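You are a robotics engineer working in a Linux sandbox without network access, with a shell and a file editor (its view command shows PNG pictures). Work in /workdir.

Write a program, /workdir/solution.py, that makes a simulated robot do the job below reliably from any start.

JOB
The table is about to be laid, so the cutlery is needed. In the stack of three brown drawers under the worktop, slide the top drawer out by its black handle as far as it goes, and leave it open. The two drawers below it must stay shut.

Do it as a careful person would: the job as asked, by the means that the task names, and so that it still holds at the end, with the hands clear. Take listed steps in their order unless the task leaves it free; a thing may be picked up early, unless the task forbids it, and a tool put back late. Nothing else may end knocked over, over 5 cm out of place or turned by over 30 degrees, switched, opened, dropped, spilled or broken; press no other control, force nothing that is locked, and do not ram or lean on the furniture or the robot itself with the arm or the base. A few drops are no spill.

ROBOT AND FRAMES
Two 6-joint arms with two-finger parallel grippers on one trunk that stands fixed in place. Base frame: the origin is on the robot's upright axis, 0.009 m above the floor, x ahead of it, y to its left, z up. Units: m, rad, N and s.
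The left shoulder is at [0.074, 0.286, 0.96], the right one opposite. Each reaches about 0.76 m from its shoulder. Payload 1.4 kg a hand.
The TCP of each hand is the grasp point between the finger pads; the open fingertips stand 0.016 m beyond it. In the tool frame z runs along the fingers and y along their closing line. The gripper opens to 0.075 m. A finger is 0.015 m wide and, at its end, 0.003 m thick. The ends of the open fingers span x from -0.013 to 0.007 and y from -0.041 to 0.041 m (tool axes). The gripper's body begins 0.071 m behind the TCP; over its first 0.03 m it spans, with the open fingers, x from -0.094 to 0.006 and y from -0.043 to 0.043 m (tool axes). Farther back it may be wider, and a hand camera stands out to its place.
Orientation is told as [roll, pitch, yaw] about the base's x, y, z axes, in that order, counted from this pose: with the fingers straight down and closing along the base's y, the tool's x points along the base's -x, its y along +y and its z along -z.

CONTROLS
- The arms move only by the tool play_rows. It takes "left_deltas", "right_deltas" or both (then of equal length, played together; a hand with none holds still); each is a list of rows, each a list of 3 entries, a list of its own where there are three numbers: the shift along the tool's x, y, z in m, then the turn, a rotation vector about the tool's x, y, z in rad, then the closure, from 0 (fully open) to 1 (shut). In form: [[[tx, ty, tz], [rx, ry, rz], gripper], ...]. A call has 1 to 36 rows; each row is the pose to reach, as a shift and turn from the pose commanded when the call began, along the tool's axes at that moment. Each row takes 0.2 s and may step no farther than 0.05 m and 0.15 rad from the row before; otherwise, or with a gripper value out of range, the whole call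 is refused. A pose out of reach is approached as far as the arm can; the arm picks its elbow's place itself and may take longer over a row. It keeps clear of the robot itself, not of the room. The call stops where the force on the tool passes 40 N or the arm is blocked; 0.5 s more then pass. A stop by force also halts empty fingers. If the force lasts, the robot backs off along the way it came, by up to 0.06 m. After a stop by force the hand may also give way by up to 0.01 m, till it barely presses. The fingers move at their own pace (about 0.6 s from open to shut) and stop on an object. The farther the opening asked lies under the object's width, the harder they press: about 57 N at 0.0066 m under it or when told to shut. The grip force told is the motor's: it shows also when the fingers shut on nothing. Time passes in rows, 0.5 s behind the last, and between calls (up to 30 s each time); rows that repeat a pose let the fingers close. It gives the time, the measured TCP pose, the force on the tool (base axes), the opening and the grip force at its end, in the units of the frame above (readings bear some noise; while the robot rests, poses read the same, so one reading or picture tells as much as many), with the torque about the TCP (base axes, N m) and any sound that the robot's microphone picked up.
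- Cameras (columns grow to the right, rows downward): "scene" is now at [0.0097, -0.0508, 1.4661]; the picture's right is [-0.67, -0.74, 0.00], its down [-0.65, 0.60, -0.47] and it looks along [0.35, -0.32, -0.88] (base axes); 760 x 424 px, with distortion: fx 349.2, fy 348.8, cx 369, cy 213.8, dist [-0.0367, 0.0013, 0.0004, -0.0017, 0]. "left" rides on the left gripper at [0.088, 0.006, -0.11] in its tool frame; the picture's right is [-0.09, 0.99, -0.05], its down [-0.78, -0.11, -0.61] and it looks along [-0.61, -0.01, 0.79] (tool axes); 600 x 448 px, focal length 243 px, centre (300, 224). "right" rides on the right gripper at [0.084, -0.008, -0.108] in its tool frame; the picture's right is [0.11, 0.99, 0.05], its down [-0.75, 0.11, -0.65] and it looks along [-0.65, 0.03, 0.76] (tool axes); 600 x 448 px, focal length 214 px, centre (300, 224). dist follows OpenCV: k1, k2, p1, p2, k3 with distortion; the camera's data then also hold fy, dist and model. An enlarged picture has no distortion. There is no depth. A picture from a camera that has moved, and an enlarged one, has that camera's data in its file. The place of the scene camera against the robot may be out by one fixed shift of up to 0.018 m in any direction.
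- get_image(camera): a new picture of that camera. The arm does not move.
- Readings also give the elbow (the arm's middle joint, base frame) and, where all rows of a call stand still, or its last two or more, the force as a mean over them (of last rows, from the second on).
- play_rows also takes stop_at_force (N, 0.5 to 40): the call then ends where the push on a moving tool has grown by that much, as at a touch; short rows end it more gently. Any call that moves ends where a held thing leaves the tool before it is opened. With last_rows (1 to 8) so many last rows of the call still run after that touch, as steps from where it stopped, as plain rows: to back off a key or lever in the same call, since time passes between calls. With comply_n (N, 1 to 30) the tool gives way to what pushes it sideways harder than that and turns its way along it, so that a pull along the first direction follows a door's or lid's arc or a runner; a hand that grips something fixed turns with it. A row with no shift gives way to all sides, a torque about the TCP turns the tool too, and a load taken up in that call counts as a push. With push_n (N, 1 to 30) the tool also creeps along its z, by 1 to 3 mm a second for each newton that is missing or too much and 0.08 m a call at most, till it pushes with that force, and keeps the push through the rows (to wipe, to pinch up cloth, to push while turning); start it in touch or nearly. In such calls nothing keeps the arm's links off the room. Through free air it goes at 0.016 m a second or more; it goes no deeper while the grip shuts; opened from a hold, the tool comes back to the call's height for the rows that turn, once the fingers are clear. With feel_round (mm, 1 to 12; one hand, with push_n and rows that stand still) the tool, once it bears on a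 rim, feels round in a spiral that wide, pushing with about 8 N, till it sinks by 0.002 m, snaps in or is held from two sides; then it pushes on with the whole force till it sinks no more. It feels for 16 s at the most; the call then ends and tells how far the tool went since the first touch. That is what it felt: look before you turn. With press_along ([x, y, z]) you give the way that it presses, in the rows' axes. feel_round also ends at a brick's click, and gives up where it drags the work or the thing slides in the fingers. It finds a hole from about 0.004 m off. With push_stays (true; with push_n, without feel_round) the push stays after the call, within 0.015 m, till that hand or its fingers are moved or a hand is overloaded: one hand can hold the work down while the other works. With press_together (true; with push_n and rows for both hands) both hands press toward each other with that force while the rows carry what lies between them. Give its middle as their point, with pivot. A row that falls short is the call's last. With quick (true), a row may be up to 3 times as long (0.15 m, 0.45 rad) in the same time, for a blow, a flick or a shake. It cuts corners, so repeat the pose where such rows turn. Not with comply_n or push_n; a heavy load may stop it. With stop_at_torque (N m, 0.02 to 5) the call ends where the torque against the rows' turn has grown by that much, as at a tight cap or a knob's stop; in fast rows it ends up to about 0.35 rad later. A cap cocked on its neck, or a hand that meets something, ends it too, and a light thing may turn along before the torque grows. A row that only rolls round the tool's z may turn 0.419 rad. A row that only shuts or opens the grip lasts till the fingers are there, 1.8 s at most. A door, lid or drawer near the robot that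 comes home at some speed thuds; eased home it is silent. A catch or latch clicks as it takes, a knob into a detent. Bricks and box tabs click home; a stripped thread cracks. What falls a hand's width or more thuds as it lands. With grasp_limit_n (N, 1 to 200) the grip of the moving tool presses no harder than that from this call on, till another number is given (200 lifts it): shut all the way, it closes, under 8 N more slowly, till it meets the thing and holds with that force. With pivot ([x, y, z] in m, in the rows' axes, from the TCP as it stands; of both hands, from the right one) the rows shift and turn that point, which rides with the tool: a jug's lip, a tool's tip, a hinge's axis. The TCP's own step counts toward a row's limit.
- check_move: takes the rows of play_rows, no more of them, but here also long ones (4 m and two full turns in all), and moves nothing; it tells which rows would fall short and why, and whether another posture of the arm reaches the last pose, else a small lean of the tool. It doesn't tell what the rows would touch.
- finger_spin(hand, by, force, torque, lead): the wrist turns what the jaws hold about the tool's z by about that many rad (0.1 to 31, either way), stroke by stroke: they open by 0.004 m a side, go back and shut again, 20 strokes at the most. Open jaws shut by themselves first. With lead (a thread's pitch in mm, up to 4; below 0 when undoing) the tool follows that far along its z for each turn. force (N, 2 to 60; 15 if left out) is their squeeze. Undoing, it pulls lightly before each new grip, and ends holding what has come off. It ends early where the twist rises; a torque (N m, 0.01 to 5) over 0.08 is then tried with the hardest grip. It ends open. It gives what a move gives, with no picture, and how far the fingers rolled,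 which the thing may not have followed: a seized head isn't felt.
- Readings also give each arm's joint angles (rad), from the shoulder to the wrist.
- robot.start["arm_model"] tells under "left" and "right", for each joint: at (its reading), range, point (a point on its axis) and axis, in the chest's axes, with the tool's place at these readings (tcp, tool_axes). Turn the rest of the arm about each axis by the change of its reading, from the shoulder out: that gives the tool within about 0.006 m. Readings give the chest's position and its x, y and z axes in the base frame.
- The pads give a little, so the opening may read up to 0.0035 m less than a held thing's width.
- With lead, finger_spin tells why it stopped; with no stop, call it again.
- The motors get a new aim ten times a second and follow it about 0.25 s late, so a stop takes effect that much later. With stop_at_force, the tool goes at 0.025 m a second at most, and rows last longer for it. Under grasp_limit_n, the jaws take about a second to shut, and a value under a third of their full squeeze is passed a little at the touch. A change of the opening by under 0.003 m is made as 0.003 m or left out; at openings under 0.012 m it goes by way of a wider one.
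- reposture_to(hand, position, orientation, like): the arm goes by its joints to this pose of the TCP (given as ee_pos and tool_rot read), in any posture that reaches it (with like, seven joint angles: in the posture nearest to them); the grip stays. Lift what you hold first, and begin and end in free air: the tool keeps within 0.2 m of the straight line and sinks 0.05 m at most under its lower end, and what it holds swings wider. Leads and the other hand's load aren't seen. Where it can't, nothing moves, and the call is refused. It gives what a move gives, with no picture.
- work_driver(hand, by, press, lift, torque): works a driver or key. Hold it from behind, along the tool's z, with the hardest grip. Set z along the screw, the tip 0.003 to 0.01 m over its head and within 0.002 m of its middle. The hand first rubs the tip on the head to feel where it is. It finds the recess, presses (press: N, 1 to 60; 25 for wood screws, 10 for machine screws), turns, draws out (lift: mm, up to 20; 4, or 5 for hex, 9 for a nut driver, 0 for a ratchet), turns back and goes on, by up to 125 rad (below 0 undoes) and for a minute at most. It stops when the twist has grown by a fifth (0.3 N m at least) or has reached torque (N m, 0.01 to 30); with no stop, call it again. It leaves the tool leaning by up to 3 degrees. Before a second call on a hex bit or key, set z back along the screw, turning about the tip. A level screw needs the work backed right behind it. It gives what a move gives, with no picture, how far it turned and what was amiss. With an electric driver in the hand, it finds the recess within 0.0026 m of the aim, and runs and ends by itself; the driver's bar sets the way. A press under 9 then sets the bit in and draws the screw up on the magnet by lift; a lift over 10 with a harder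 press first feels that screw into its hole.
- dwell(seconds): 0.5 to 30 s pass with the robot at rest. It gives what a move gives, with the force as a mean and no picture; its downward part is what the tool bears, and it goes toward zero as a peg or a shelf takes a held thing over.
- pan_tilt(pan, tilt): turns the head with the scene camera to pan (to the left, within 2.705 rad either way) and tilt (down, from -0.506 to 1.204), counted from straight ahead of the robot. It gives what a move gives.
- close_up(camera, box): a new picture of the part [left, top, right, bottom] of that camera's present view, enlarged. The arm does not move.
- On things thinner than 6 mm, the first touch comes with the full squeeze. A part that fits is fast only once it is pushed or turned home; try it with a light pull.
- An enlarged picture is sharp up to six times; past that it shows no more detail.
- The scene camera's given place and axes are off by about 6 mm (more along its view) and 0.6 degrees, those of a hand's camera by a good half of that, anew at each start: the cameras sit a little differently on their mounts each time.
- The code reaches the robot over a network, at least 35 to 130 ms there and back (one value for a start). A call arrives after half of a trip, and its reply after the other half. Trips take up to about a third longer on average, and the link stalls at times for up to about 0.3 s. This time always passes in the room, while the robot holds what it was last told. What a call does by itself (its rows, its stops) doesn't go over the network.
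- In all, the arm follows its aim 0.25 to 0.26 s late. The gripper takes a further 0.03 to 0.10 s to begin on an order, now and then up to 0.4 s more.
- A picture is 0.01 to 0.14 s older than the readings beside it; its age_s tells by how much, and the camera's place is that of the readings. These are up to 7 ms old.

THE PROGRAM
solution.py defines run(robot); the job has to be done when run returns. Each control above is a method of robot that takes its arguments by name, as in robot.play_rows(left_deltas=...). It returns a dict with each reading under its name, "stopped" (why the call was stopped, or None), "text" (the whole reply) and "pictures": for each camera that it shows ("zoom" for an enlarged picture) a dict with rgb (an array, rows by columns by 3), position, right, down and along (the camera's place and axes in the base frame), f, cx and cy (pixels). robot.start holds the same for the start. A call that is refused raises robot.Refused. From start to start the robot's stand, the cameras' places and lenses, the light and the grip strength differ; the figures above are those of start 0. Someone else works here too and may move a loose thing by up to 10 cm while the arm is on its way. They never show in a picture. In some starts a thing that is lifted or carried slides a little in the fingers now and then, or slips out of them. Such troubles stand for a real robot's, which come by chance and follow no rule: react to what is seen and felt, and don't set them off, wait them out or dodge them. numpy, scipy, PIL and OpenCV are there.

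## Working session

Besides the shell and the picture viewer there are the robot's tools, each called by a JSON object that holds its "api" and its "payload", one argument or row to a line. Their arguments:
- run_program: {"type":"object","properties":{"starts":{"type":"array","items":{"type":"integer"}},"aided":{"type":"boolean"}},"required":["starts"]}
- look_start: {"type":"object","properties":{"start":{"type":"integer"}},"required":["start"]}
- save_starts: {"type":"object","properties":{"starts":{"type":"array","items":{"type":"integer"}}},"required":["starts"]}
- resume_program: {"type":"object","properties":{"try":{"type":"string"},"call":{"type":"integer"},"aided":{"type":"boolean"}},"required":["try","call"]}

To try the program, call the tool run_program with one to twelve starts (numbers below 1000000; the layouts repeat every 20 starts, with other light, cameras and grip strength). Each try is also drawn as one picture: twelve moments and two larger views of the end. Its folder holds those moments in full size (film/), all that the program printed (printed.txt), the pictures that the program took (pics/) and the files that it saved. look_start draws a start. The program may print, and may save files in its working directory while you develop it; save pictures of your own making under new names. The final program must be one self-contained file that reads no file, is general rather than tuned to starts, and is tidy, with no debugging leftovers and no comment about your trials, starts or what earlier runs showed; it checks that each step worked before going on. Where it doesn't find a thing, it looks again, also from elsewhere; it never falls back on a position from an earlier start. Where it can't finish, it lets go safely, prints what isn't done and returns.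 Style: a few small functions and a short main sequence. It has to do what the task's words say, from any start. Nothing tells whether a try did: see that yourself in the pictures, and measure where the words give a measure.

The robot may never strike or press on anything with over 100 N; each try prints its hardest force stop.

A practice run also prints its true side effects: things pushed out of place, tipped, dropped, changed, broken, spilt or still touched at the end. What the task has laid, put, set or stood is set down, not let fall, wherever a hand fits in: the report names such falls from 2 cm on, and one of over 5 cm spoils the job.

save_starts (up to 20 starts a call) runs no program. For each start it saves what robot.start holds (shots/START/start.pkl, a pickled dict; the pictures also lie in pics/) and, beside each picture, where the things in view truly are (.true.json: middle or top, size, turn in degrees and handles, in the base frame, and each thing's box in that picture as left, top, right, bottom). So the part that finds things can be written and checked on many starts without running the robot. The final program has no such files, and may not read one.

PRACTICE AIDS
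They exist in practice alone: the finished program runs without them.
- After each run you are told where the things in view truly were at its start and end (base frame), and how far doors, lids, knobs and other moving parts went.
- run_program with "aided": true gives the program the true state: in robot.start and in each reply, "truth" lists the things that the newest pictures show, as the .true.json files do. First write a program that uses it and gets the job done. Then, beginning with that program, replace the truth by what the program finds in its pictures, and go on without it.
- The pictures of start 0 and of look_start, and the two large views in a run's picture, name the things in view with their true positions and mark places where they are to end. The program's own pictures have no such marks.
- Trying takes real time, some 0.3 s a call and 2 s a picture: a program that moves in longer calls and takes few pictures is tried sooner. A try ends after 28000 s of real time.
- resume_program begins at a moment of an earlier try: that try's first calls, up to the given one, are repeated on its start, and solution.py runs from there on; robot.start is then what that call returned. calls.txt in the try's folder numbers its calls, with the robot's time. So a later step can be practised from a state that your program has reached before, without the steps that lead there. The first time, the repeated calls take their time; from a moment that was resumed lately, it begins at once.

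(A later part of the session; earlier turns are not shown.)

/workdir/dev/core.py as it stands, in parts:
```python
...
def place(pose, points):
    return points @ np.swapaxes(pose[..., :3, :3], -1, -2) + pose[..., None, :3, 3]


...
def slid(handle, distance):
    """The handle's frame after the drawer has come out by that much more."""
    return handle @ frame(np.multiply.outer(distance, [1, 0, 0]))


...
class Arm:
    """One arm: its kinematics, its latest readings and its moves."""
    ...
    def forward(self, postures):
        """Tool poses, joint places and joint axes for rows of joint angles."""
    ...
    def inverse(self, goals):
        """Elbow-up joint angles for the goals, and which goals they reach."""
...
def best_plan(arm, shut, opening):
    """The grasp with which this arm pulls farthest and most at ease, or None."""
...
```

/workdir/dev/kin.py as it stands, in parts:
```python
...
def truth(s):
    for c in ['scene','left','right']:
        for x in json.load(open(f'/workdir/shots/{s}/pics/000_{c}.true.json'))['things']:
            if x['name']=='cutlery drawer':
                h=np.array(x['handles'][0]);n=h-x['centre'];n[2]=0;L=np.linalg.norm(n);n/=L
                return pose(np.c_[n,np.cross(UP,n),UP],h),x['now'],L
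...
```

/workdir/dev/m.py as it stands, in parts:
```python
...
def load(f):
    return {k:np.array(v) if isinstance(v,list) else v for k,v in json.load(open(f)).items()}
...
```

View /workdir/pics/z.png

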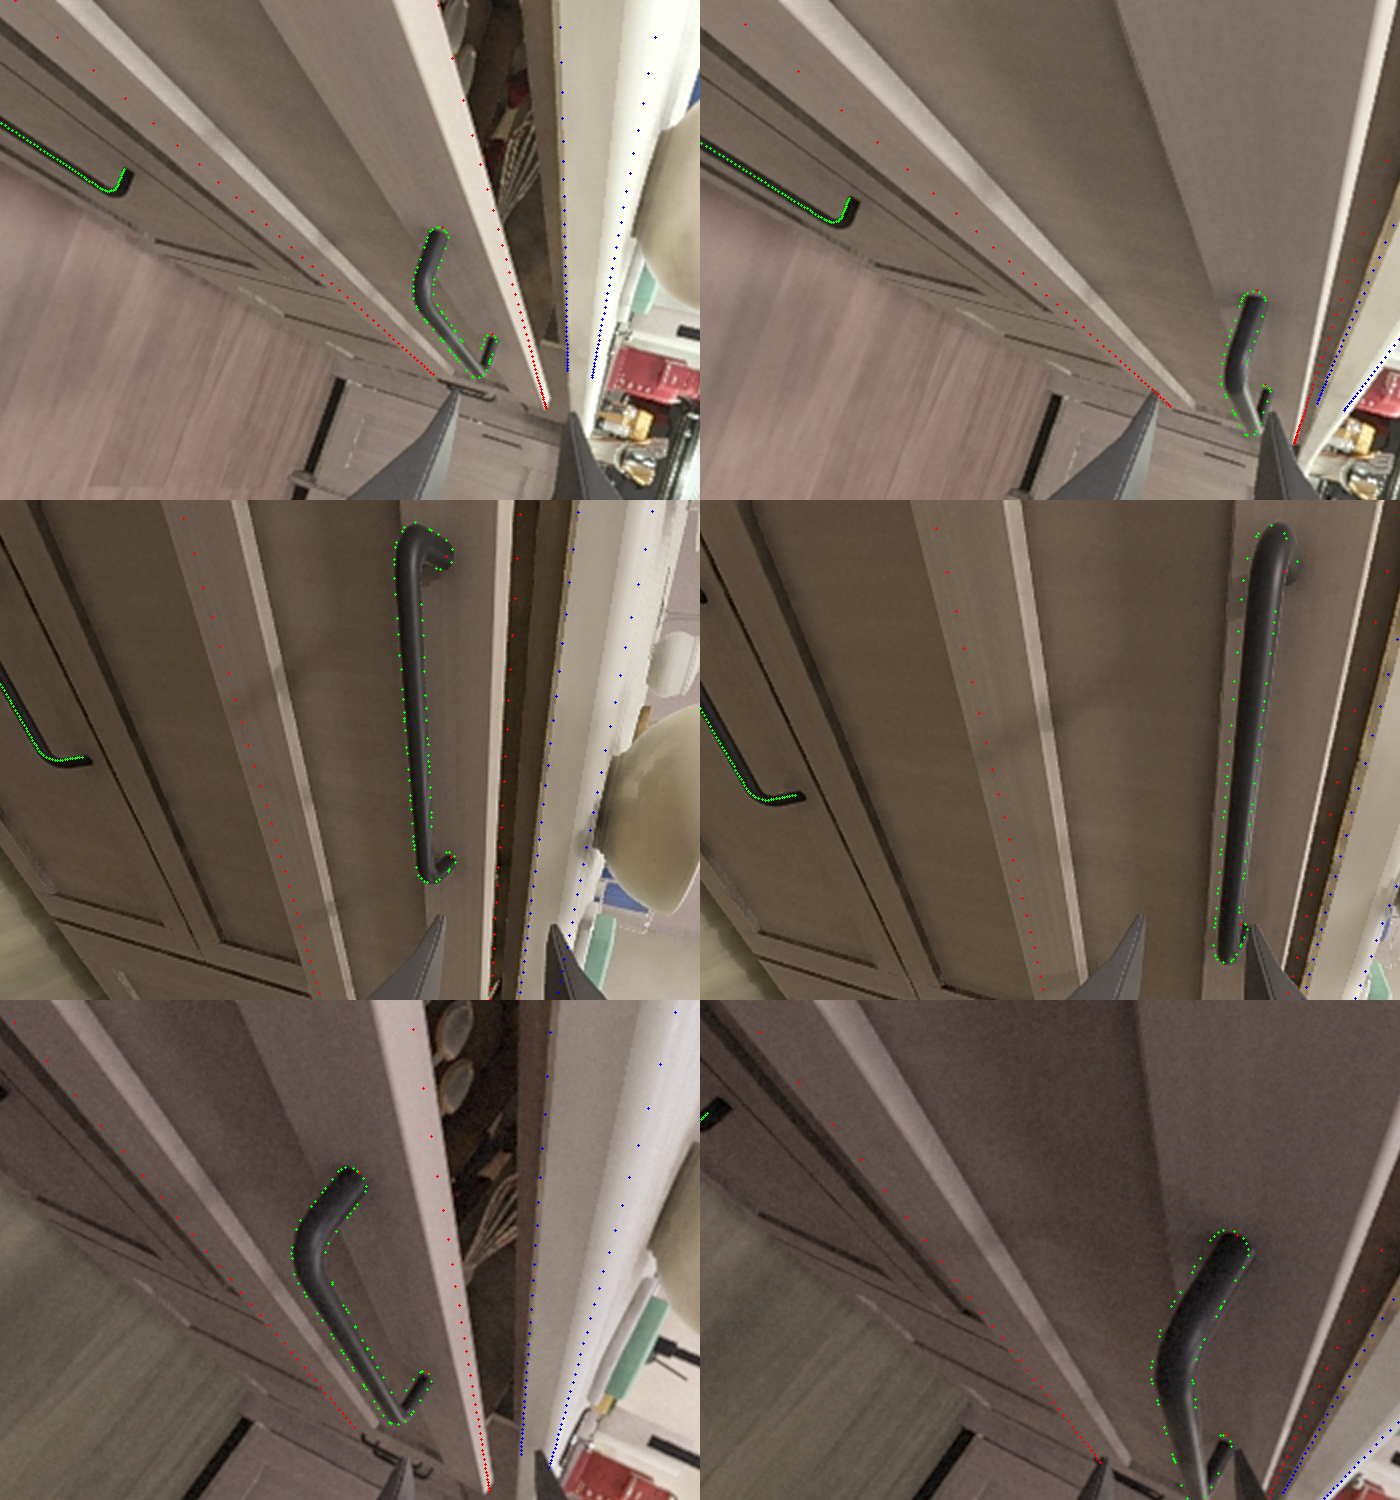

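```bash
cd /workdir/dev; cat > t3.py <<'EOF'
from core import *
from kin import truth
import json,collections,pickle
np.set_printoptions(suppress=True,linewidth=200)
D=collections.defaultdict(list)
for s in range(40):
    H,now,L=truth(s);S=np.linalg.inv(slid(H,-now))
    for c in ['scene','left','right']:
        for x in json.load(open(f'/workdir/shots/{s}/pics/000_{c}.true.json'))['things']:
            if 'size' in x and x['centre'][2]>.88:
                p=place(S,np.array([x['centre']]))[0];r=max(x['size'][:2])/2
                D[x['name']].append([p[0]+r,p[1]-r,p[1]+r,x['foot_top_z'][1]-H[2,3]])
for k,v in D.items():
    v=np.array(v);print(k,len(v),'front',v[:,0].max().round(3),'t',v[:,1].min().round(2),v[:,2].max().round(2),'top',v[:,3].max().round(3))
class R:pass
r=R();r.start=pickle.load(open('/workdir/shots/13/start.pkl','rb'));a=Arm(r,'right')
print(a.forward(np.array([[0.286, 0.12, 1.45, 0.695, 1.792, 0.19],[0.182, -0.044, 1.754, 0.543, 1.717, 1.674],a.parked]))[0][:,:3,3].round(4),'[0.5013, -0.1996, 1.0966] [0.5016, -0.1997, 1.0977]')
for s,side in[(16,'right'),(8,'right'),(4,'left')]:
    r.start=pickle.load(open(f'/workdir/shots/{s}/start.pkl','rb'));a=Arm(r,side);H,now,L=truth(s);shut=slid(H,-now)
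    p=best_plan(a,shut,now);q,_=a.inverse(slid(shut,np.array([now,.39]))@p.grasp);T,P,A=a.forward(q)
    lev=np.cross(A,T[:,None,:3,3]-P)@H[:3,0];print(s,lev.round(2).tolist(),(lev**2/[80,80,80,10,10,10]).sum(1)*1000)
EOF
python3 t3.py
```

```text
sink stopper 57 front -0.031 t 0.3 0.42 top 0.108
dish soap bar 36 front -0.086 t 0.14 0.29 top 0.116
soap dish 36 front -0.073 t 0.13 0.3 top 0.094
cereal bowl 15 front -0.005 t -0.06 0.13 top 0.148
roll-up drying rack 15 front -0.086 t 0.59 0.97 top 0.089
dinner plate 60 front -0.002 t -0.39 -0.06 top 0.105
carafe 45 front -0.358 t -0.35 -0.22 top 0.33
wine glass 45 front -0.335 t -0.22 -0.03 top 0.3
water jug 36 front -0.497 t -0.35 -0.11 top 0.29
tumbler 9 front -0.325 t 0.23 0.34 top 0.172
teaspoon 3 front -0.398 t 0.08 0.22 top 0.094
[[ 0.5015 -0.1998  1.0968]
 [ 0.5013 -0.1993  1.0983]
 [ 0.2445 -0.49    1.0694]] [0.5013, -0.1996, 1.0966] [0.5016, -0.1997, 1.0977]
16 [[-0.51, 0.09, 0.12, 0.04, 0.09, -0.01], [-0.51, 0.02, 0.05, 0.01, 0.09, -0.01]] [4.50407508 4.16541917]
8 [[-0.25, 0.12, 0.18, 0.06, -0.03, -0.01], [-0.25, 0.06, 0.14, 0.04, -0.02, -0.01]] [1.81263944 1.25390925]
4 [[0.55, 0.03, 0.06, 0.02, -0.1, 0.02], [0.55, -0.06, -0.1, -0.06, -0.1, 0.02]] [4.99058246 5.39968133]
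```

```bash
cd /workdir && ls && ls dev && cat dev/prog.py
```

```text
dev
pics
runs
shots
solution.py
start0
core.py
devtail.py
hand.py
kin.py
lib.py
m.py
m2.py
m3.py
main_aided.py
prog.py
search.py
see.py
sheet.py
t2.py
t3.py
tfit.py
tplan.py
tsearch.py
vision.py
"""Pull the top drawer of the stack out to its stop by its handle, and leave it open.

The head camera finds the handle, a hand camera measures it from close by, and the
arm that reaches best pulls. Where one arm cannot go all the way, the other takes over.
"""
import itertools
from collections import namedtuple
from dataclasses import dataclass

import cv2
import numpy as np
from scipy import ndimage
from scipy.spatial.transform import Rotation

# The furniture, in the handle's frame: the origin in the middle of the top handle's
# bar, x the way the drawer opens, y along the bar, z up. A box is given by two corners.
BAR_HALF, BAR_BEND, BAR_RADIUS, POST_LENGTH = 0.07, 0.012, 0.005, 0.031
LOWER_HANDLES = (-0.18, -0.438)
TRAVEL = 0.39
DRAWER_BOXES = (((-1, -0.31, -0.15), (-0.034, 0.31, 0.03)),         # front and body
                ((-0.005, -0.075, -0.005), (0.005, 0.075, 0.005)))  # handle
CABINET_BOXES = (((-1, -0.33, -1), (-0.034, 2, 0.04)),              # carcass
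                 ((-1, -0.075, -1), (0.005, 0.075, -0.17)),         # lower handles
                 ((-1, -0.35, 0.04), (-0.018, 2, 0.08)),            # worktop
                 ((-1, -0.39, 0.08), (-0.005, 2, 0.12)),            # room for plates
                 ((-1, -0.15, 0.08), (-0.005, 0.22, 0.15)),         # room for bowls
                 ((-1, -0.37, 0.08), (-0.25, 2, 0.34)))             # room for glassware
SEARCH_HEIGHT = 0.83  # where to look for a top drawer; the hand camera measures the height

# The robot.
SHOULDER_PLATE = ((-0.2, -0.42, 0), (0.18, 0.42, 0.895))
JOINTS = [0, 1, 3, 4, 5, 6]
JOINT_MARGINS = np.array([[0.08, 0.08, 0.3, 0.08, 0.08, 0.08], [-0.08] * 6]).T
JOINT_SOFTNESS = np.array([1, 1, 1, 8, 8, 8])
FULL_WIDTH, READY_WIDTH = 0.075, 0.04
UP = np.array([0.0, 0.0, 1.0])
ROUNDS = 6

Plan = namedtuple('Plan', 'score arm grasp stroke')


class Failure(Exception):
    """A step did not work."""


# ---------------------------------------------------------------- geometry

def frame(shift=(0, 0, 0), turn=(0, 0, 0)):
    """4x4 poses from shifts and rotation vectors, one or many."""
    shift, turn = np.broadcast_arrays(np.asarray(shift, float), np.asarray(turn, float))
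    pose = np.tile(np.eye(4), shift.shape[:-1] + (1, 1))
    turned = Rotation.from_rotvec(turn.reshape(-1, 3).copy()).as_matrix()
    pose[..., :3, :3], pose[..., :3, 3] = turned.reshape(turn.shape + (3,)), shift
    return pose


def place(pose, points):
    return points @ np.swapaxes(pose[..., :3, :3], -1, -2) + pose[..., None, :3, 3]


def turn_of(pose):
    return Rotation.from_matrix(pose[..., :3, :3]).as_rotvec()


def unit(vectors):
    return vectors / np.linalg.norm(vectors, axis=-1, keepdims=True)


def slid(handle, distance):
    """The handle's frame after the drawer has come out by that much more."""
    return handle @ frame(np.multiply.outer(distance, [1, 0, 0]))


def backed(tool, distance=0.04):
    """The tool pose drawn back along the fingers."""
    return tool @ frame([0, 0, -distance])


def between(start, goal, step):
    """Evenly spaced poses from just after start to goal."""
    delta = np.linalg.inv(start) @ goal
    shift, turn = delta[:3, 3], turn_of(delta)
    count = 1 + int(max(np.linalg.norm(shift) / step, np.linalg.norm(turn) / 0.13))
    part = np.arange(1, count + 1)[:, None] / count
    return list(start @ frame(part * shift, part * turn))


def box_distance(points, box):
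    outside = np.maximum(box[0] - points, points - box[1])
    return np.linalg.norm(np.maximum(outside, 0), axis=-1) + np.minimum(outside.max(-1), 0)


def handle_line():
    """Points along the handle's centre line: bar, bends and posts."""
    angle, straight = np.linspace(0, np.pi / 2, 10), BAR_HALF - BAR_BEND
    half = np.vstack([np.linspace([0, 0, 0], [0, straight, 0], 25),
                      BAR_BEND * np.c_[np.cos(angle) - 1, np.sin(angle), 0 * angle] + [0, straight, 0],
                      np.linspace([-BAR_BEND, BAR_HALF, 0], [-POST_LENGTH, BAR_HALF, 0], 10)])
    return np.vstack([half * [1, -1, 1], half])


def hand_spheres():
    """Rows of x, y, z and radius in the tool frame: each finger's side, camera and motor."""
    tip, root = READY_WIDTH / 2 + 0.003, READY_WIDTH / 2 + 0.02
    side = np.vstack([np.linspace([0.005, tip, 0.016, 0], [0.005, root, -0.065, 0], 6),
                      np.linspace([-0.011, tip, 0.016, 0], [-0.085, root, -0.065, 0], 6),
                      np.linspace([0.006, 0.045, -0.071, 0], [-0.094, 0.045, -0.071, 0], 4),
                      np.linspace([0.006, 0.045, -0.101, 0], [-0.094, 0.045, -0.101, 0], 4)])
    return np.vstack([side, side * [1, -1, 1, 1], [0.087, 0, -0.111, 0.022], [-0.044, 0, -0.13, 0.035]])


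@dataclass
class Drawer:
    """The handle's frame when the drawer is shut, and how far it now stands open."""
    shut: np.ndarray
    opening: float

    @property
    def handle(self):
        return slid(self.shut, self.opening)

    def gap(self, centres, radii, stroke):
        """Least distance of each set of spheres from the furniture, after a further stroke."""
        local = place(np.linalg.inv(self.shut), centres)
        on_drawer = local - np.multiply.outer(self.opening + stroke, [[1, 0, 0]])
        gaps = ([box_distance(local, box) for box in CABINET_BOXES]
                + [box_distance(on_drawer, box) for box in DRAWER_BOXES])
        return (np.min(gaps, axis=0) - radii).min(-1)


# ---------------------------------------------------------------- the arms

class Arm:
    """One arm: its kinematics, its latest readings and its moves."""

    def __init__(self, robot, side):
        self.robot, self.side, self.reading = robot, side, robot.start
        model, chest = robot.start['arm_model'][side], np.array(robot.start['chest position'])
        self.zero, limits, self.axes, points = (
            np.array(model[key], float)[JOINTS] for key in ('at', 'range', 'axis', 'point'))
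        self.low, self.high = (limits + JOINT_MARGINS).T
        self.points = points + chest
        self.tool = frame(model['tcp'] + chest, turn_of(np.array(model['tool_axes']).T))
        outward = np.sign(self.points[0, 1] * self.axes[0, 2])
        self.parked = np.array([0.8 * outward, -0.05, 1.5, 1.42, 1.57, 0.4 * outward])
        self.width = READY_WIDTH

    def read(self, name):
        return np.array(self.reading[f'{self.side}_{name}'])

    @property
    def joints(self):
        return self.read('joint angles')[JOINTS]

    @property
    def pose(self):
        turn = Rotation.from_euler('xyz', self.read('tool_rot')).as_rotvec()
        return frame(self.read('ee_pos'), turn) @ np.diag([-1, 1, -1, 1])

    def forward(self, postures):
        """Tool poses, joint places and joint axes for rows of joint angles."""
        pose, points, axes = np.eye(4), [], []
        for point, axis, angles in zip(self.points, self.axes, (postures - self.zero).T):
            pose = pose @ frame(point, np.outer(angles, axis)) @ frame(-point)
            points.append(pose[:, :3, :3] @ point + pose[:, :3, 3])
            axes.append(pose[:, :3, :3] @ axis)
        return pose @ self.tool, np.stack(points, 1), np.stack(axes, 1)

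    def inverse(self, goals):
        """Elbow-up postures for the goals, and by how much each misses its goal."""
        postures = np.tile([0, 0.6, 1.4, 0.3, 1.57, 0], (len(goals), 1))
        for _ in range(30):
            pose, points, axes = self.forward(postures)
            error = np.c_[(goals - pose)[:, :3, 3], 0.2 * turn_of(goals @ np.linalg.inv(pose))]
            rates = np.concatenate([np.cross(axes, pose[:, None, :3, 3] - points), 0.2 * axes], 2)
            step = np.linalg.solve(rates @ rates.transpose(0, 2, 1) + 1e-4 * np.eye(6),
                                   rates @ error[..., None])[..., 0]
            step /= np.maximum(1, np.abs(step).max(1, keepdims=True) / 0.3)
            postures = np.clip(postures + step, self.low, self.high)
        return postures, np.linalg.norm(error, axis=1)

    def gaps(self, postures, drawer, stroke=0.0):
        """Room that the hand, and the links behind it, have in each posture."""
        pose, points, _ = self.forward(postures)
        shoulder, elbow, wrist, swivel = points[:, 1:5].swapaxes(0, 1)
        hub = place(pose, np.array([[-0.044, 0, -0.167]]))[:, 0]
        links = np.concatenate([np.linspace(shoulder, elbow, 6)[2:], np.linspace(elbow, wrist, 7),
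                                np.linspace(hub, 2 * swivel - hub, 3)]).swapaxes(0, 1)
        spheres = hand_spheres()
        hand, radii = place(pose, spheres[:, :3]), spheres[:, 3]
        to_plate = np.c_[box_distance(links, SHOULDER_PLATE) - 0.04, box_distance(hand, SHOULDER_PLATE) - radii]
        return drawer.gap(hand, radii, stroke), np.minimum(drawer.gap(links, 0.04, stroke), to_plate.min(1))

    def play(self, poses, **options):
        """Run through the poses; give the reason if the robot stopped on the way."""
        for first in range(0, len(poses), 36):
            deltas = np.linalg.inv(poses[first - 1] if first else self.pose) @ poses[first:first + 36]
            rows = [[delta[:3, 3].tolist(), turn_of(delta).tolist(), 1 - self.width / FULL_WIDTH]
                    for delta in deltas]
            self.reading = self.robot.play_rows(**{f'{self.side}_deltas': rows}, **options)
            if self.reading['stopped']:
                break
        return self.reading['stopped']

    def move(self, *goals, step=0.02):
        """Go straight from goal to goal through free air."""
        legs = zip((self.pose,) + goals, goals)
        if self.play([pose for start, goal in legs for pose in between(start, goal, step)]):
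            raise Failure(f'the {self.side} arm met something on its way')

    def swing(self, *postures):
        """Go by the joints from posture to posture."""
        path = []
        for start, goal in zip((self.joints,) + postures, postures):
            path.extend(np.linspace(start, goal, 2 + int(np.abs(goal - start).max() / 0.07))[1:])
        self.move(*self.forward(np.array(path))[0], step=0.045)

    def shift(self, offset, **options):
        """Shift the tool along its own axes."""
        return self.play(between(self.pose, self.pose @ frame(offset), 0.012), **options)

    def grip(self, width):
        self.width = width
        self.play([self.pose] * 4)


# ---------------------------------------------------------------- seeing

class View:
    """A picture, reduced to a tone that is low on black and high on wood."""

    def __init__(self, picture, tool=None):
        self.tool = np.eye(4) if tool is None else tool
        self.position = np.array(picture['position'])
        lens = np.array([[picture['f'], 0, picture['cx']],
                         [0, picture.get('fy', picture['f']), picture['cy']], [0, 0, 1]])
        self.matrix = lens @ np.array([picture['right'], picture['down'], picture['along']])
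        rgb = np.float32(picture['rgb'])
        if 'dist' in picture:
            rgb = cv2.undistort(rgb, lens, np.array(picture['dist'], float))
        logs = np.log(cv2.GaussianBlur(rgb, (0, 0), max(0.7, picture['f'] / 1000)) + 8)
        self.tone = logs @ np.float32([1.2, 0.3, -0.5])
        if tool is not None:
            for finger in np.split(hand_spheres()[:-2, :3], 2):
                hull = cv2.convexHull(np.int32(self.pixels(place(tool, finger))))
                cv2.fillConvexPoly(self.tone, hull, np.nan)

    def pixels(self, points):
        seen = (points - self.position) @ self.matrix.T
        return seen[..., :2] / np.maximum(seen[..., 2:], 0.01)

    def tone_at(self, points):
        """Not a number outside the picture and behind the fingers."""
        column, row = np.moveaxis(self.pixels(points), -1, 0)
        return ndimage.map_coordinates(self.tone, [row, column], order=1, cval=np.nan)

    def outline(self, handle):
        """Centre-line points and their offsets to the handle's outline as seen from here."""
        line, eye = handle_line(), place(np.linalg.inv(handle), self.position[None])[0]
        across = unit(np.cross(line - eye, UP))
        angles = np.linspace(0, 2 * np.pi, 24, endpoint=False)[:, None, None]
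        offsets = np.cos(angles) * across + np.sin(angles) * np.cross(unit(line - eye), across)
        centres, offsets = np.tile(line, (len(angles), 1)), BAR_RADIUS * offsets.reshape(-1, 3)
        rays = unit(centres + 1.9 * offsets - eye)
        free = np.linalg.norm(np.cross(rays[:, None], line - eye), axis=-1).min(1) > 1.85 * BAR_RADIUS
        spaced = np.unique(np.round(rays[free] * np.linalg.norm(eye) / 0.006), axis=0, return_index=True)[1]
        return centres[free][spaced], offsets[free][spaced]

    def match(self, handles, outline):
        """How well (-1 to 1) a dark handle in each of these poses stands out from its ground."""
        centres, offsets = outline
        core, inner, outer, ground = (self.tone_at(place(handles, centres + part * offsets))
                                      for part in (0.2, 0.7, 1.3, 1.9))
        weights = np.where(np.abs(centres[:, 1]) > BAR_HALF - BAR_BEND, 2, 1)
        return np.average(contrast(outer, inner) + contrast(ground, core), -1, weights) / 2


def contrast(light, dark):
    return np.nan_to_num(np.tanh((light - dark) / 0.3))


def take_view(robot, camera, tool=None):
    return View(robot.get_image(camera=camera)['pictures'][camera], tool)


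def zoom_on(robot, overview, handles):
    """An enlarged view of the handle's outline in these poses, with a margin."""
    pixels = overview.pixels(place(handles, handle_line())).reshape(-1, 2)
    box = np.clip([pixels.min(0) - 25, pixels.max(0) + 25], 0, overview.tone.shape[::-1])
    return View(robot.close_up(camera='scene', box=box.astype(int).ravel().tolist())['pictures']['zoom'])


def fit_handle(views, guess, shift_range, yaw_range=0.0, tilt_range=0.0):
    """The handle's pose near the guess. The hand may be tilted from its readings."""
    ranges = np.r_[np.broadcast_to(shift_range, 3), 0, 0, yaw_range, [tilt_range] * 3]
    random = np.random.default_rng(0)
    samples, handle = random.uniform(-1, 1, (20000, 9)), guess
    for spread in np.geomspace(0.15, 0.005, 30):
        shifts, turns, tilts = np.split(samples * ranges, 3, axis=1)
        handles, untilt = guess @ frame(shifts, turns), frame(turn=-tilts)
        matches = np.mean([view.match(view.tool @ untilt @ np.linalg.inv(view.tool) @ handles,
                                      view.outline(handle)) for view in views], axis=0)
        best = np.argsort(0.02 * (samples ** 2).sum(1) - matches)[:60]
        handle, match = handles[best[0]], matches[best[0]]
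        parent, ahead, behind = samples[random.choice(best, (3, 900))]
        samples = np.vstack([samples[best], parent + spread * random.normal(size=parent.shape)
                             + random.uniform(0, 1, (900, 1)) ** 2 * (ahead - behind)])
    note('fit', len(views), handle[:3, 3] * 1000, 'yaw', np.degrees(turn_of(handle)[2]), 'd', (np.linalg.inv(guess) @ handle)[:3, 3] * 1000, 'tilt', np.degrees(tilts[best[0]]), 'match', match * 100)  # DEV
    if match < 0.55:
        raise Failure('the handle is not seen clearly')
    return handle


def handle_map(tone, cell):
    """Match with a handle at each cell of a plan view whose first axis is the drawer's."""
    def rod(axis, length):
        sides = [contrast(np.roll(tone, way * round(0.01 / cell), axis), tone) for way in (-1, 1)]
        return ndimage.uniform_filter1d(np.min(sides, 0), round(length / cell) | 1, 1 - axis)

    def at_ends(plan, x, y):
        return np.array([np.roll(plan, (-round(x / cell), end * round(y / cell)), (0, 1)) for end in (-1, 1)])

    posts = at_ends(ndimage.maximum_filter1d(rod(1, 0.015), 3, 1), -0.017, BAR_HALF)
    runs_on = np.maximum(at_ends(rod(0, 0.04), 0, BAR_HALF + 0.035), 0)
    return 0.6 * rod(0, 0.12) + 0.4 * posts.mean(0) - 0.5 * runs_on.mean(0)


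def stack_candidates(view, cell=0.0035):
    """(match, top handle, opening) of places like three handles in a column under a light worktop."""
    steps = np.arange(-0.65, 0.65, cell)
    grid = np.stack(np.meshgrid(steps, steps, [0], indexing='ij'), -1)[:, :, 0]
    for yaw in np.radians(np.arange(60, 301, 3)):
        plane = frame([0.6, 0, SEARCH_HEIGHT], [0, 0, yaw])
        points = place(plane, grid)
        top, middle, bottom = (handle_map(view.tone_at(points + z * UP), cell) for z in (0, *LOWER_HANDLES))
        level = view.tone_at(points + 0.06 * UP)
        in_front = ndimage.minimum_filter1d(np.nan_to_num(level, nan=9), round(0.06 / cell) | 1, 0)
        edge = np.minimum(contrast(np.roll(level, round(0.05 / cell), 0) - 0.4, np.roll(level, -round(0.01 / cell), 0)), 1)
        cabinet = (0.6 * ndimage.uniform_filter(edge, (3, round(0.55 / cell)))
                   + 0.4 * ndimage.maximum_filter(middle, 3) + 0.6 * ndimage.maximum_filter(bottom, 5))
        for row, column in zip(*np.unravel_index(np.argsort(top, axis=None)[-30:], top.shape)):
            behind = cabinet[row::-1, column][:round(TRAVEL / cell) + 5]
            yield top[row, column] + behind.max(), plane @ frame(grid[row, column]), cell * behind.argmax()


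def find_drawer(robot):
    """Look round for the stack and check its top handle in an enlarged picture."""
    for pan, tilt in ((0, 0.85), (-0.5, 0.85), (0.5, 0.85), (0, 0.6)):
        robot.pan_tilt(pan=pan, tilt=tilt)
        overview = take_view(robot, 'scene')
        match, handle, opening = max(stack_candidates(overview), key=lambda found: found[0])
        note('stack', match * 100, handle[:3, 3] * 1000, opening * 1000)  # DEV
        if match > 1.0:
            try:
                handle = fit_handle([zoom_on(robot, overview, handle)], handle, (0.02, 0.02, 0.005), 0.15)
                return Drawer(slid(handle, -opening), opening)
            except Failure as reason:
                print(f'Looking again: {reason}.')
    raise Failure('the top drawer was not found')


def measure_opening(robot, shut):
    """How far the head camera sees the handle out from its shut place."""
    view = zoom_on(robot, take_view(robot, 'scene'), slid(shut, [0, TRAVEL]))
    handle = fit_handle([view], slid(shut, TRAVEL / 2), (TRAVEL / 2 + 0.04, 0.025, 0), 0.03)
    return (np.linalg.inv(shut) @ handle)[0, 3]


# ---------------------------------------------------------------- planning

def grasp_choices():
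    """Tool poses on the bar and on its bends, in the handle's frame."""
    inset = BAR_BEND * (1 - np.sqrt(0.5))
    spots = [(0, y, 0, skew) for y in (-0.035, 0, 0.035) for skew in range(-40, 41, 10)]
    spots += [(-inset, end * (BAR_HALF - 1.5 * inset), end * 45, skew)
              for end in (-1, 1) for skew in range(-20, 21, 5)]
    facing = frame(turn=turn_of(np.array([[0, 0, -1], [1, 0, 0], [0, -1, 0]])))
    return np.array([frame([x, y, 0], Rotation.from_euler('ZYZ', [bend, -dip, skew], degrees=True).as_rotvec())
                     @ facing @ frame(turn=[0, 0, roll])
                     for (x, y, bend, skew), dip, roll in itertools.product(spots, (0, 10, 20, 30, 40), (0, np.pi))
                     if dip <= 20 or not bend])


def look_poses(grasp):
    """Two poses clear of the drawer from which the hand camera sees the handle, a high and a low one."""
    return [frame([0.04, 0, z]) @ backed(grasp, 0.05) for z in (0.1, 0.02)]


def ease(arm, drawer, poses, stroke=0.0, miss_allowed=0.001):
    """How well the arm takes poses given in the handle's frame; minus infinity where it cannot."""
    postures, miss = arm.inverse(slid(drawer.handle, stroke) @ poses)
    hand_gap, link_gap = arm.gaps(postures, drawer, stroke)
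    slack = np.minimum(postures - arm.low, arm.high - postures).min(1)
    tool, points, axes = arm.forward(postures)
    levers = np.cross(axes, tool[:, None, :3, 3] - points) @ drawer.shut[:3, 0]
    score = (150 * np.minimum(hand_gap, 0.012) + 40 * np.minimum(link_gap, 0.05)
             + 5 * np.minimum(slack, 0.3) - 3 * levers ** 2 @ JOINT_SOFTNESS)
    return np.where((miss < miss_allowed) & (hand_gap > 0.005) & (link_gap > 0.012), score, -np.inf)


def plans(arm, drawer, grasps):
    """A plan for each grasp that the arm can take, pull some way and let go of."""
    entry = [ease(arm, drawer, grasps)] + [ease(arm, drawer, look, 0, 0.04) for look in look_poses(grasps)]
    grasps = grasps[np.isfinite(entry).all(0)]
    if not len(grasps):
        return
    strokes = np.linspace(0, max(TRAVEL - drawer.opening, 0) + 0.03, 22)
    held, along = np.repeat(grasps, len(strokes), 0), np.tile(strokes, len(grasps))
    scores = np.minimum(ease(arm, drawer, held, along), ease(arm, drawer, backed(held), along, 0.005))
    for grasp, row in zip(grasps, scores.reshape(len(grasps), -1)):
        count = np.cumprod(np.isfinite(row)).sum()
        if count > 1:
            awkward = 2 * grasp[1, 2] ** 2 + 2 * (grasp[2, 2] + 0.3) ** 2 + 8 * abs(grasp[1, 3])
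            score = count / 2 + 3 * (count == len(strokes)) + row[:count].min() - awkward
            yield Plan(score, arm, grasp, strokes[count - 1])


def best_plan(arms, drawer, grasps, doubt=0.0):
    """The best plan; failing any, one that works if the drawer is nearer by up to the doubt."""
    for nearer in np.arange(0, doubt + 0.001, 0.01):
        supposed = Drawer(frame([-nearer, 0, 0]) @ drawer.shut, drawer.opening)
        found = [plan for arm in arms for plan in plans(arm, supposed, grasps)]
        if found:
            return max(found, key=lambda plan: plan.score)
    raise Failure('the handle is out of reach')


def route(arm, goal, drawer):
    """Postures by which the arm swings to the goal clear of the furniture."""
    start = arm.joints
    spread = np.random.default_rng(0).normal(size=(500, 6)) * np.linspace(0, 0.7, 500)[:, None]
    vias = np.clip((start + goal) / 2 + spread, arm.low, arm.high)
    paths = np.concatenate([np.linspace(start, vias, 20), np.linspace(vias, goal, 20)])
    gap = np.minimum(*arm.gaps(paths.reshape(-1, 6), drawer)).reshape(len(paths), -1)
    length = np.linalg.norm(vias - start, axis=1) + np.linalg.norm(vias - goal, axis=1)
    best = np.argmin(length + 1000 * (np.maximum(0.06 - gap, 0) ** 2).sum(0))
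    note('route', gap[[0, -1], best] * 1000, gap[:, best].min() * 1000, 'len', length[best], length[0])  # DEV
    if gap[:, best].min() < min(0.01, gap[0, best] - 0.003):
        raise Failure(f'the {arm.side} arm has no clear way')
    return vias[best], goal


# ---------------------------------------------------------------- the job

def line_up(plan, drawer):
    """Measure the handle with the hand camera and stop just short of it; give the revised plan."""
    arm, views = plan.arm, []

    def locate(shift_range):
        drawer.shut = slid(fit_handle(views, drawer.handle, shift_range, tilt_range=0.1), -drawer.opening)

    high, low = arm.inverse(drawer.handle @ look_poses(plan.grasp))[0]
    for way in (route(arm, high, drawer), [low]):
        arm.swing(*way)
        views.append(take_view(arm.robot, arm.side, arm.pose))
    locate(0.04)
    grasps = grasp_choices()
    alike = np.linalg.norm(turn_of(np.linalg.inv(plan.grasp) @ grasps), axis=1) < 0.3
    plan = best_plan([arm], drawer, grasps[alike])
    note_plan(plan)  # DEV
    arm.move(drawer.handle @ backed(plan.grasp))
    views.append(take_view(arm.robot, arm.side, arm.pose))
    locate(0.015)
    return plan


def check_hold(arm):
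    if not 0.005 < arm.read('grip_width') < 0.022:
        raise Failure('the handle is not between the fingers')


def take_handle(arm, goal):
    arm.move(backed(goal, 0.03))
    for _ in range(3):
        arm.move(goal, step=0.008)
        miss = np.linalg.norm((arm.pose - goal)[:3, 3])
        if miss < 0.003:
            break
    note('at', (np.linalg.inv(goal) @ arm.pose)[:3, 3] * 1000)  # DEV
    if miss > 0.01:
        raise Failure('the hand did not get to the handle')
    arm.grip(0)
    note('closed', (np.linalg.inv(goal) @ arm.pose)[:3, 3] * 1000, arm.read('grip_width') * 1000)  # DEV
    check_hold(arm)


def pull(plan, drawer):
    """Pull as far as the plan goes; tell whether the drawer's stop was felt."""
    arm, axis = plan.arm, drawer.shut[:3, 0]

    def draw(distance, **options):
        before = arm.pose
        stopped = arm.shift(distance * plan.grasp[0, :3], **options)
        check_hold(arm)
        gain = (arm.pose - before)[:3, 3] @ axis
        drawer.opening += gain
        note('draw', distance * 1000, gain * 1000, drawer.opening * 1000, arm.read('ft_force') @ drawer.shut[:3, :3], arm.read('grip_width') * 1000, options, stopped)  # DEV
        return gain, stopped

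    end = drawer.opening + plan.stroke
    stalls = 0
    while (rest := min(end, TRAVEL - 0.03) - drawer.opening) > 0.01 and stalls < 3:
        distance = min(rest, 0.06)
        stalls += draw(distance)[0] < distance / 3
    if end < TRAVEL:
        return False
    firm = np.clip(12 - arm.read('ft_force') @ axis, 22, 34)
    for _ in range(5):
        growth = max(firm + arm.read('ft_force') @ axis, 3)
        gain, stopped = draw(0.09, stop_at_force=float(min(growth, 40)))
        if stopped and gain < 0.005:
            return True
    return False


def withdraw(arm, drawer):
    """Ease off, let go, back away from the handle and park."""
    if arm.width < READY_WIDTH:
        arm.play([arm.pose] * 5, comply_n=3)
        note('eased', arm.read('ft_force') @ drawer.shut[:3, :3], arm.reading['stopped'])  # DEV
        arm.grip(READY_WIDTH)
    arm.move(backed(arm.pose), step=0.012)
    arm.swing(*route(arm, arm.parked, drawer))


def work_round(arms, drawer):
    """One hand takes the handle, pulls and goes back; tell whether it felt the stop."""
    plan = best_plan(arms, drawer, grasp_choices(), doubt=0.04)
    note_plan(plan)  # DEV
    try:
        plan = line_up(plan, drawer)
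        take_handle(plan.arm, drawer.handle @ plan.grasp)
        return pull(plan, drawer)
    except Failure as reason:
        print(f'Starting over: {reason}.')
        return False
    finally:
        withdraw(plan.arm, drawer)


def run(robot):
    arms = [Arm(robot, 'left'), Arm(robot, 'right')]
    try:
        for arm in arms:
            arm.swing(arm.parked)
        drawer = find_drawer(robot)
        shut_for_head = drawer.shut
        for _ in range(ROUNDS):
            at_stop = work_round(arms, drawer)
            drawer.opening = measure_opening(robot, shut_for_head)
            if at_stop and drawer.opening > TRAVEL - 0.03:
                print(f'The top drawer stands at its stop, {drawer.opening:.3f} m out.')
                return
        print(f'Not done: the drawer is {drawer.opening:.2f} m out and its stop was not felt.')
    except (Failure, robot.Refused) as reason:
        print(f'Not done: {reason}.')
```

```bash
cd /workdir && cat dev/devtail.py dev/lib.py dev/tplan.py dev/tsearch.py
```

```text
import pickle, time
NOTES = []
def note(*a):
    NOTES.append(' '.join(x if isinstance(x, str) else str(x) if x is None or isinstance(x, dict) else str(np.round(np.array(x, float), 1).tolist()) for x in a))
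def desc(g):
    z = g[:3, 2]
    return 'y%.3f yaw%4.0f dip%3.0f cam%2d' % (g[1, 3], np.degrees(np.arctan2(-z[1], -z[0])), np.degrees(np.arccos(min(1, abs(g[2, 1])))), np.sign(g[1, 0]))
def note_plan(p):
    note('plan', p.arm.side, desc(p.grasp), p.stroke * 1000, p.score)
class Spy:
    def __init__(s, robot): s.r = robot; s.start = robot.start; s.Refused = robot.Refused; s.log = [('start', {}, dict(robot.start))]
    def __getattr__(s, name):
        def call(**k):
            r = getattr(s.r, name)(**k); s.log.append((name, k, dict(r)))
            for key, v in r.items():
                if 'reach' in key or 'sound' in key or 'hear' in key: note('!', len(s.log) - 1, key[:24], str(v)[:160])
            return r
        return call
_run = run
def run(robot):
    spy = Spy(robot)
    try: _run(spy)
    finally:
        note('cpu', time.process_time())
        open('notes.txt', 'w').write('\n'.join(NOTES) + '\n'); pickle.dump(spy.log, open('log.pkl', 'wb'))
import os;os.environ['OMP_NUM_THREADS']=os.environ['OPENBLAS_NUM_THREADS']='1'
exec(open('/workdir/dev/prog.py').read()+open('/workdir/dev/devtail.py').read())
from kin import truth
import sys,multiprocessing as mp
np.set_printoptions(suppress=True,linewidth=200)
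class R: pass
def setup(s):
    r=R();r.start=pickle.load(open(f'/workdir/shots/{s}/start.pkl','rb'));H,now,L=truth(s)
    arms=[Arm(r,'left'),Arm(r,'right')]
    for a in arms: setq(a,a.parked)
    return arms,Drawer(slid(H,-now),now)
def setq(a,q): a.reading=dict(a.reading);a.reading[a.side+'_joint angles']=np.insert(q,2,0)
from lib import *
def one(s):
    arms,d=setup(s);out=[]
    d.shut=frame([0,0,.007])@d.shut
    if len(sys.argv)>1: d.opening=0
    for k in range(3):
        t=time.time()
        try:p=best_plan(arms,d,grasp_choices())
        except Failure: out.append(f'{s} NONE');break
        a=p.arm;NOTES.clear()
        ql,ml=a.inverse(d.handle@look_poses(p.grasp))
        route(a,ql[0],d)
        st=np.array([0,p.stroke]);q,_=a.inverse(slid(d.handle,st)@p.grasp)
        l=f'{s} {a.side[0]} '+desc(p.grasp)+' %.2f-%.2f sc%.1f '%(d.opening,d.opening+p.stroke,p.score)+f'j3 {q[0,2]:.2f} gap {(np.array(a.gaps(q,d,st)).min(1)*1000).round()} look {(ml*1000).round()}'
        d.opening=min(.39,d.opening+p.stroke)
        setq(a,a.inverse((d.handle@backed(p.grasp))[None])[0][0]);route(a,a.parked,d);setq(a,a.parked)
        out.append(l+' '+' '.join(n.split(']')[1] for n in NOTES)+' %.0fs'%(time.time()-t))
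        if d.opening>=.39:break
    return '\n'.join(out)
for l in mp.Pool(2).map(one,range(20)):print(l)
import os;os.environ['OMP_NUM_THREADS']=os.environ['OPENBLAS_NUM_THREADS']='1'
exec(open('/workdir/dev/core.py').read()+open('/workdir/dev/vision.py').read().replace("return max(found, key=lambda entry: entry[0])","return sorted(found,key=lambda e:-e[0])"))
from kin import truth
import pickle,time,multiprocessing as mp
def one(s):
    st=pickle.load(open(f'/workdir/shots/{s}/start.pkl','rb'));H,now,L=truth(s)
    t=time.time();F=search_stack(View(st['pictures']['scene']));sc,h,d=F[0]
    e=np.linalg.inv(H)@h
    other=next(f[0] for f in F if np.linalg.norm((f[1]-h)[:3,3])>.04)
    return '%2d sc %.2f next %.2f err %s yaw %.1f open %.0f %.1fs'%(s,sc,other,(e[:2,3]*1000).round(),np.degrees(turn_of(e)[2]),1000*(d-now),time.time()-t)
for l in mp.Pool(2).map(one,range(40)):print(l)
```

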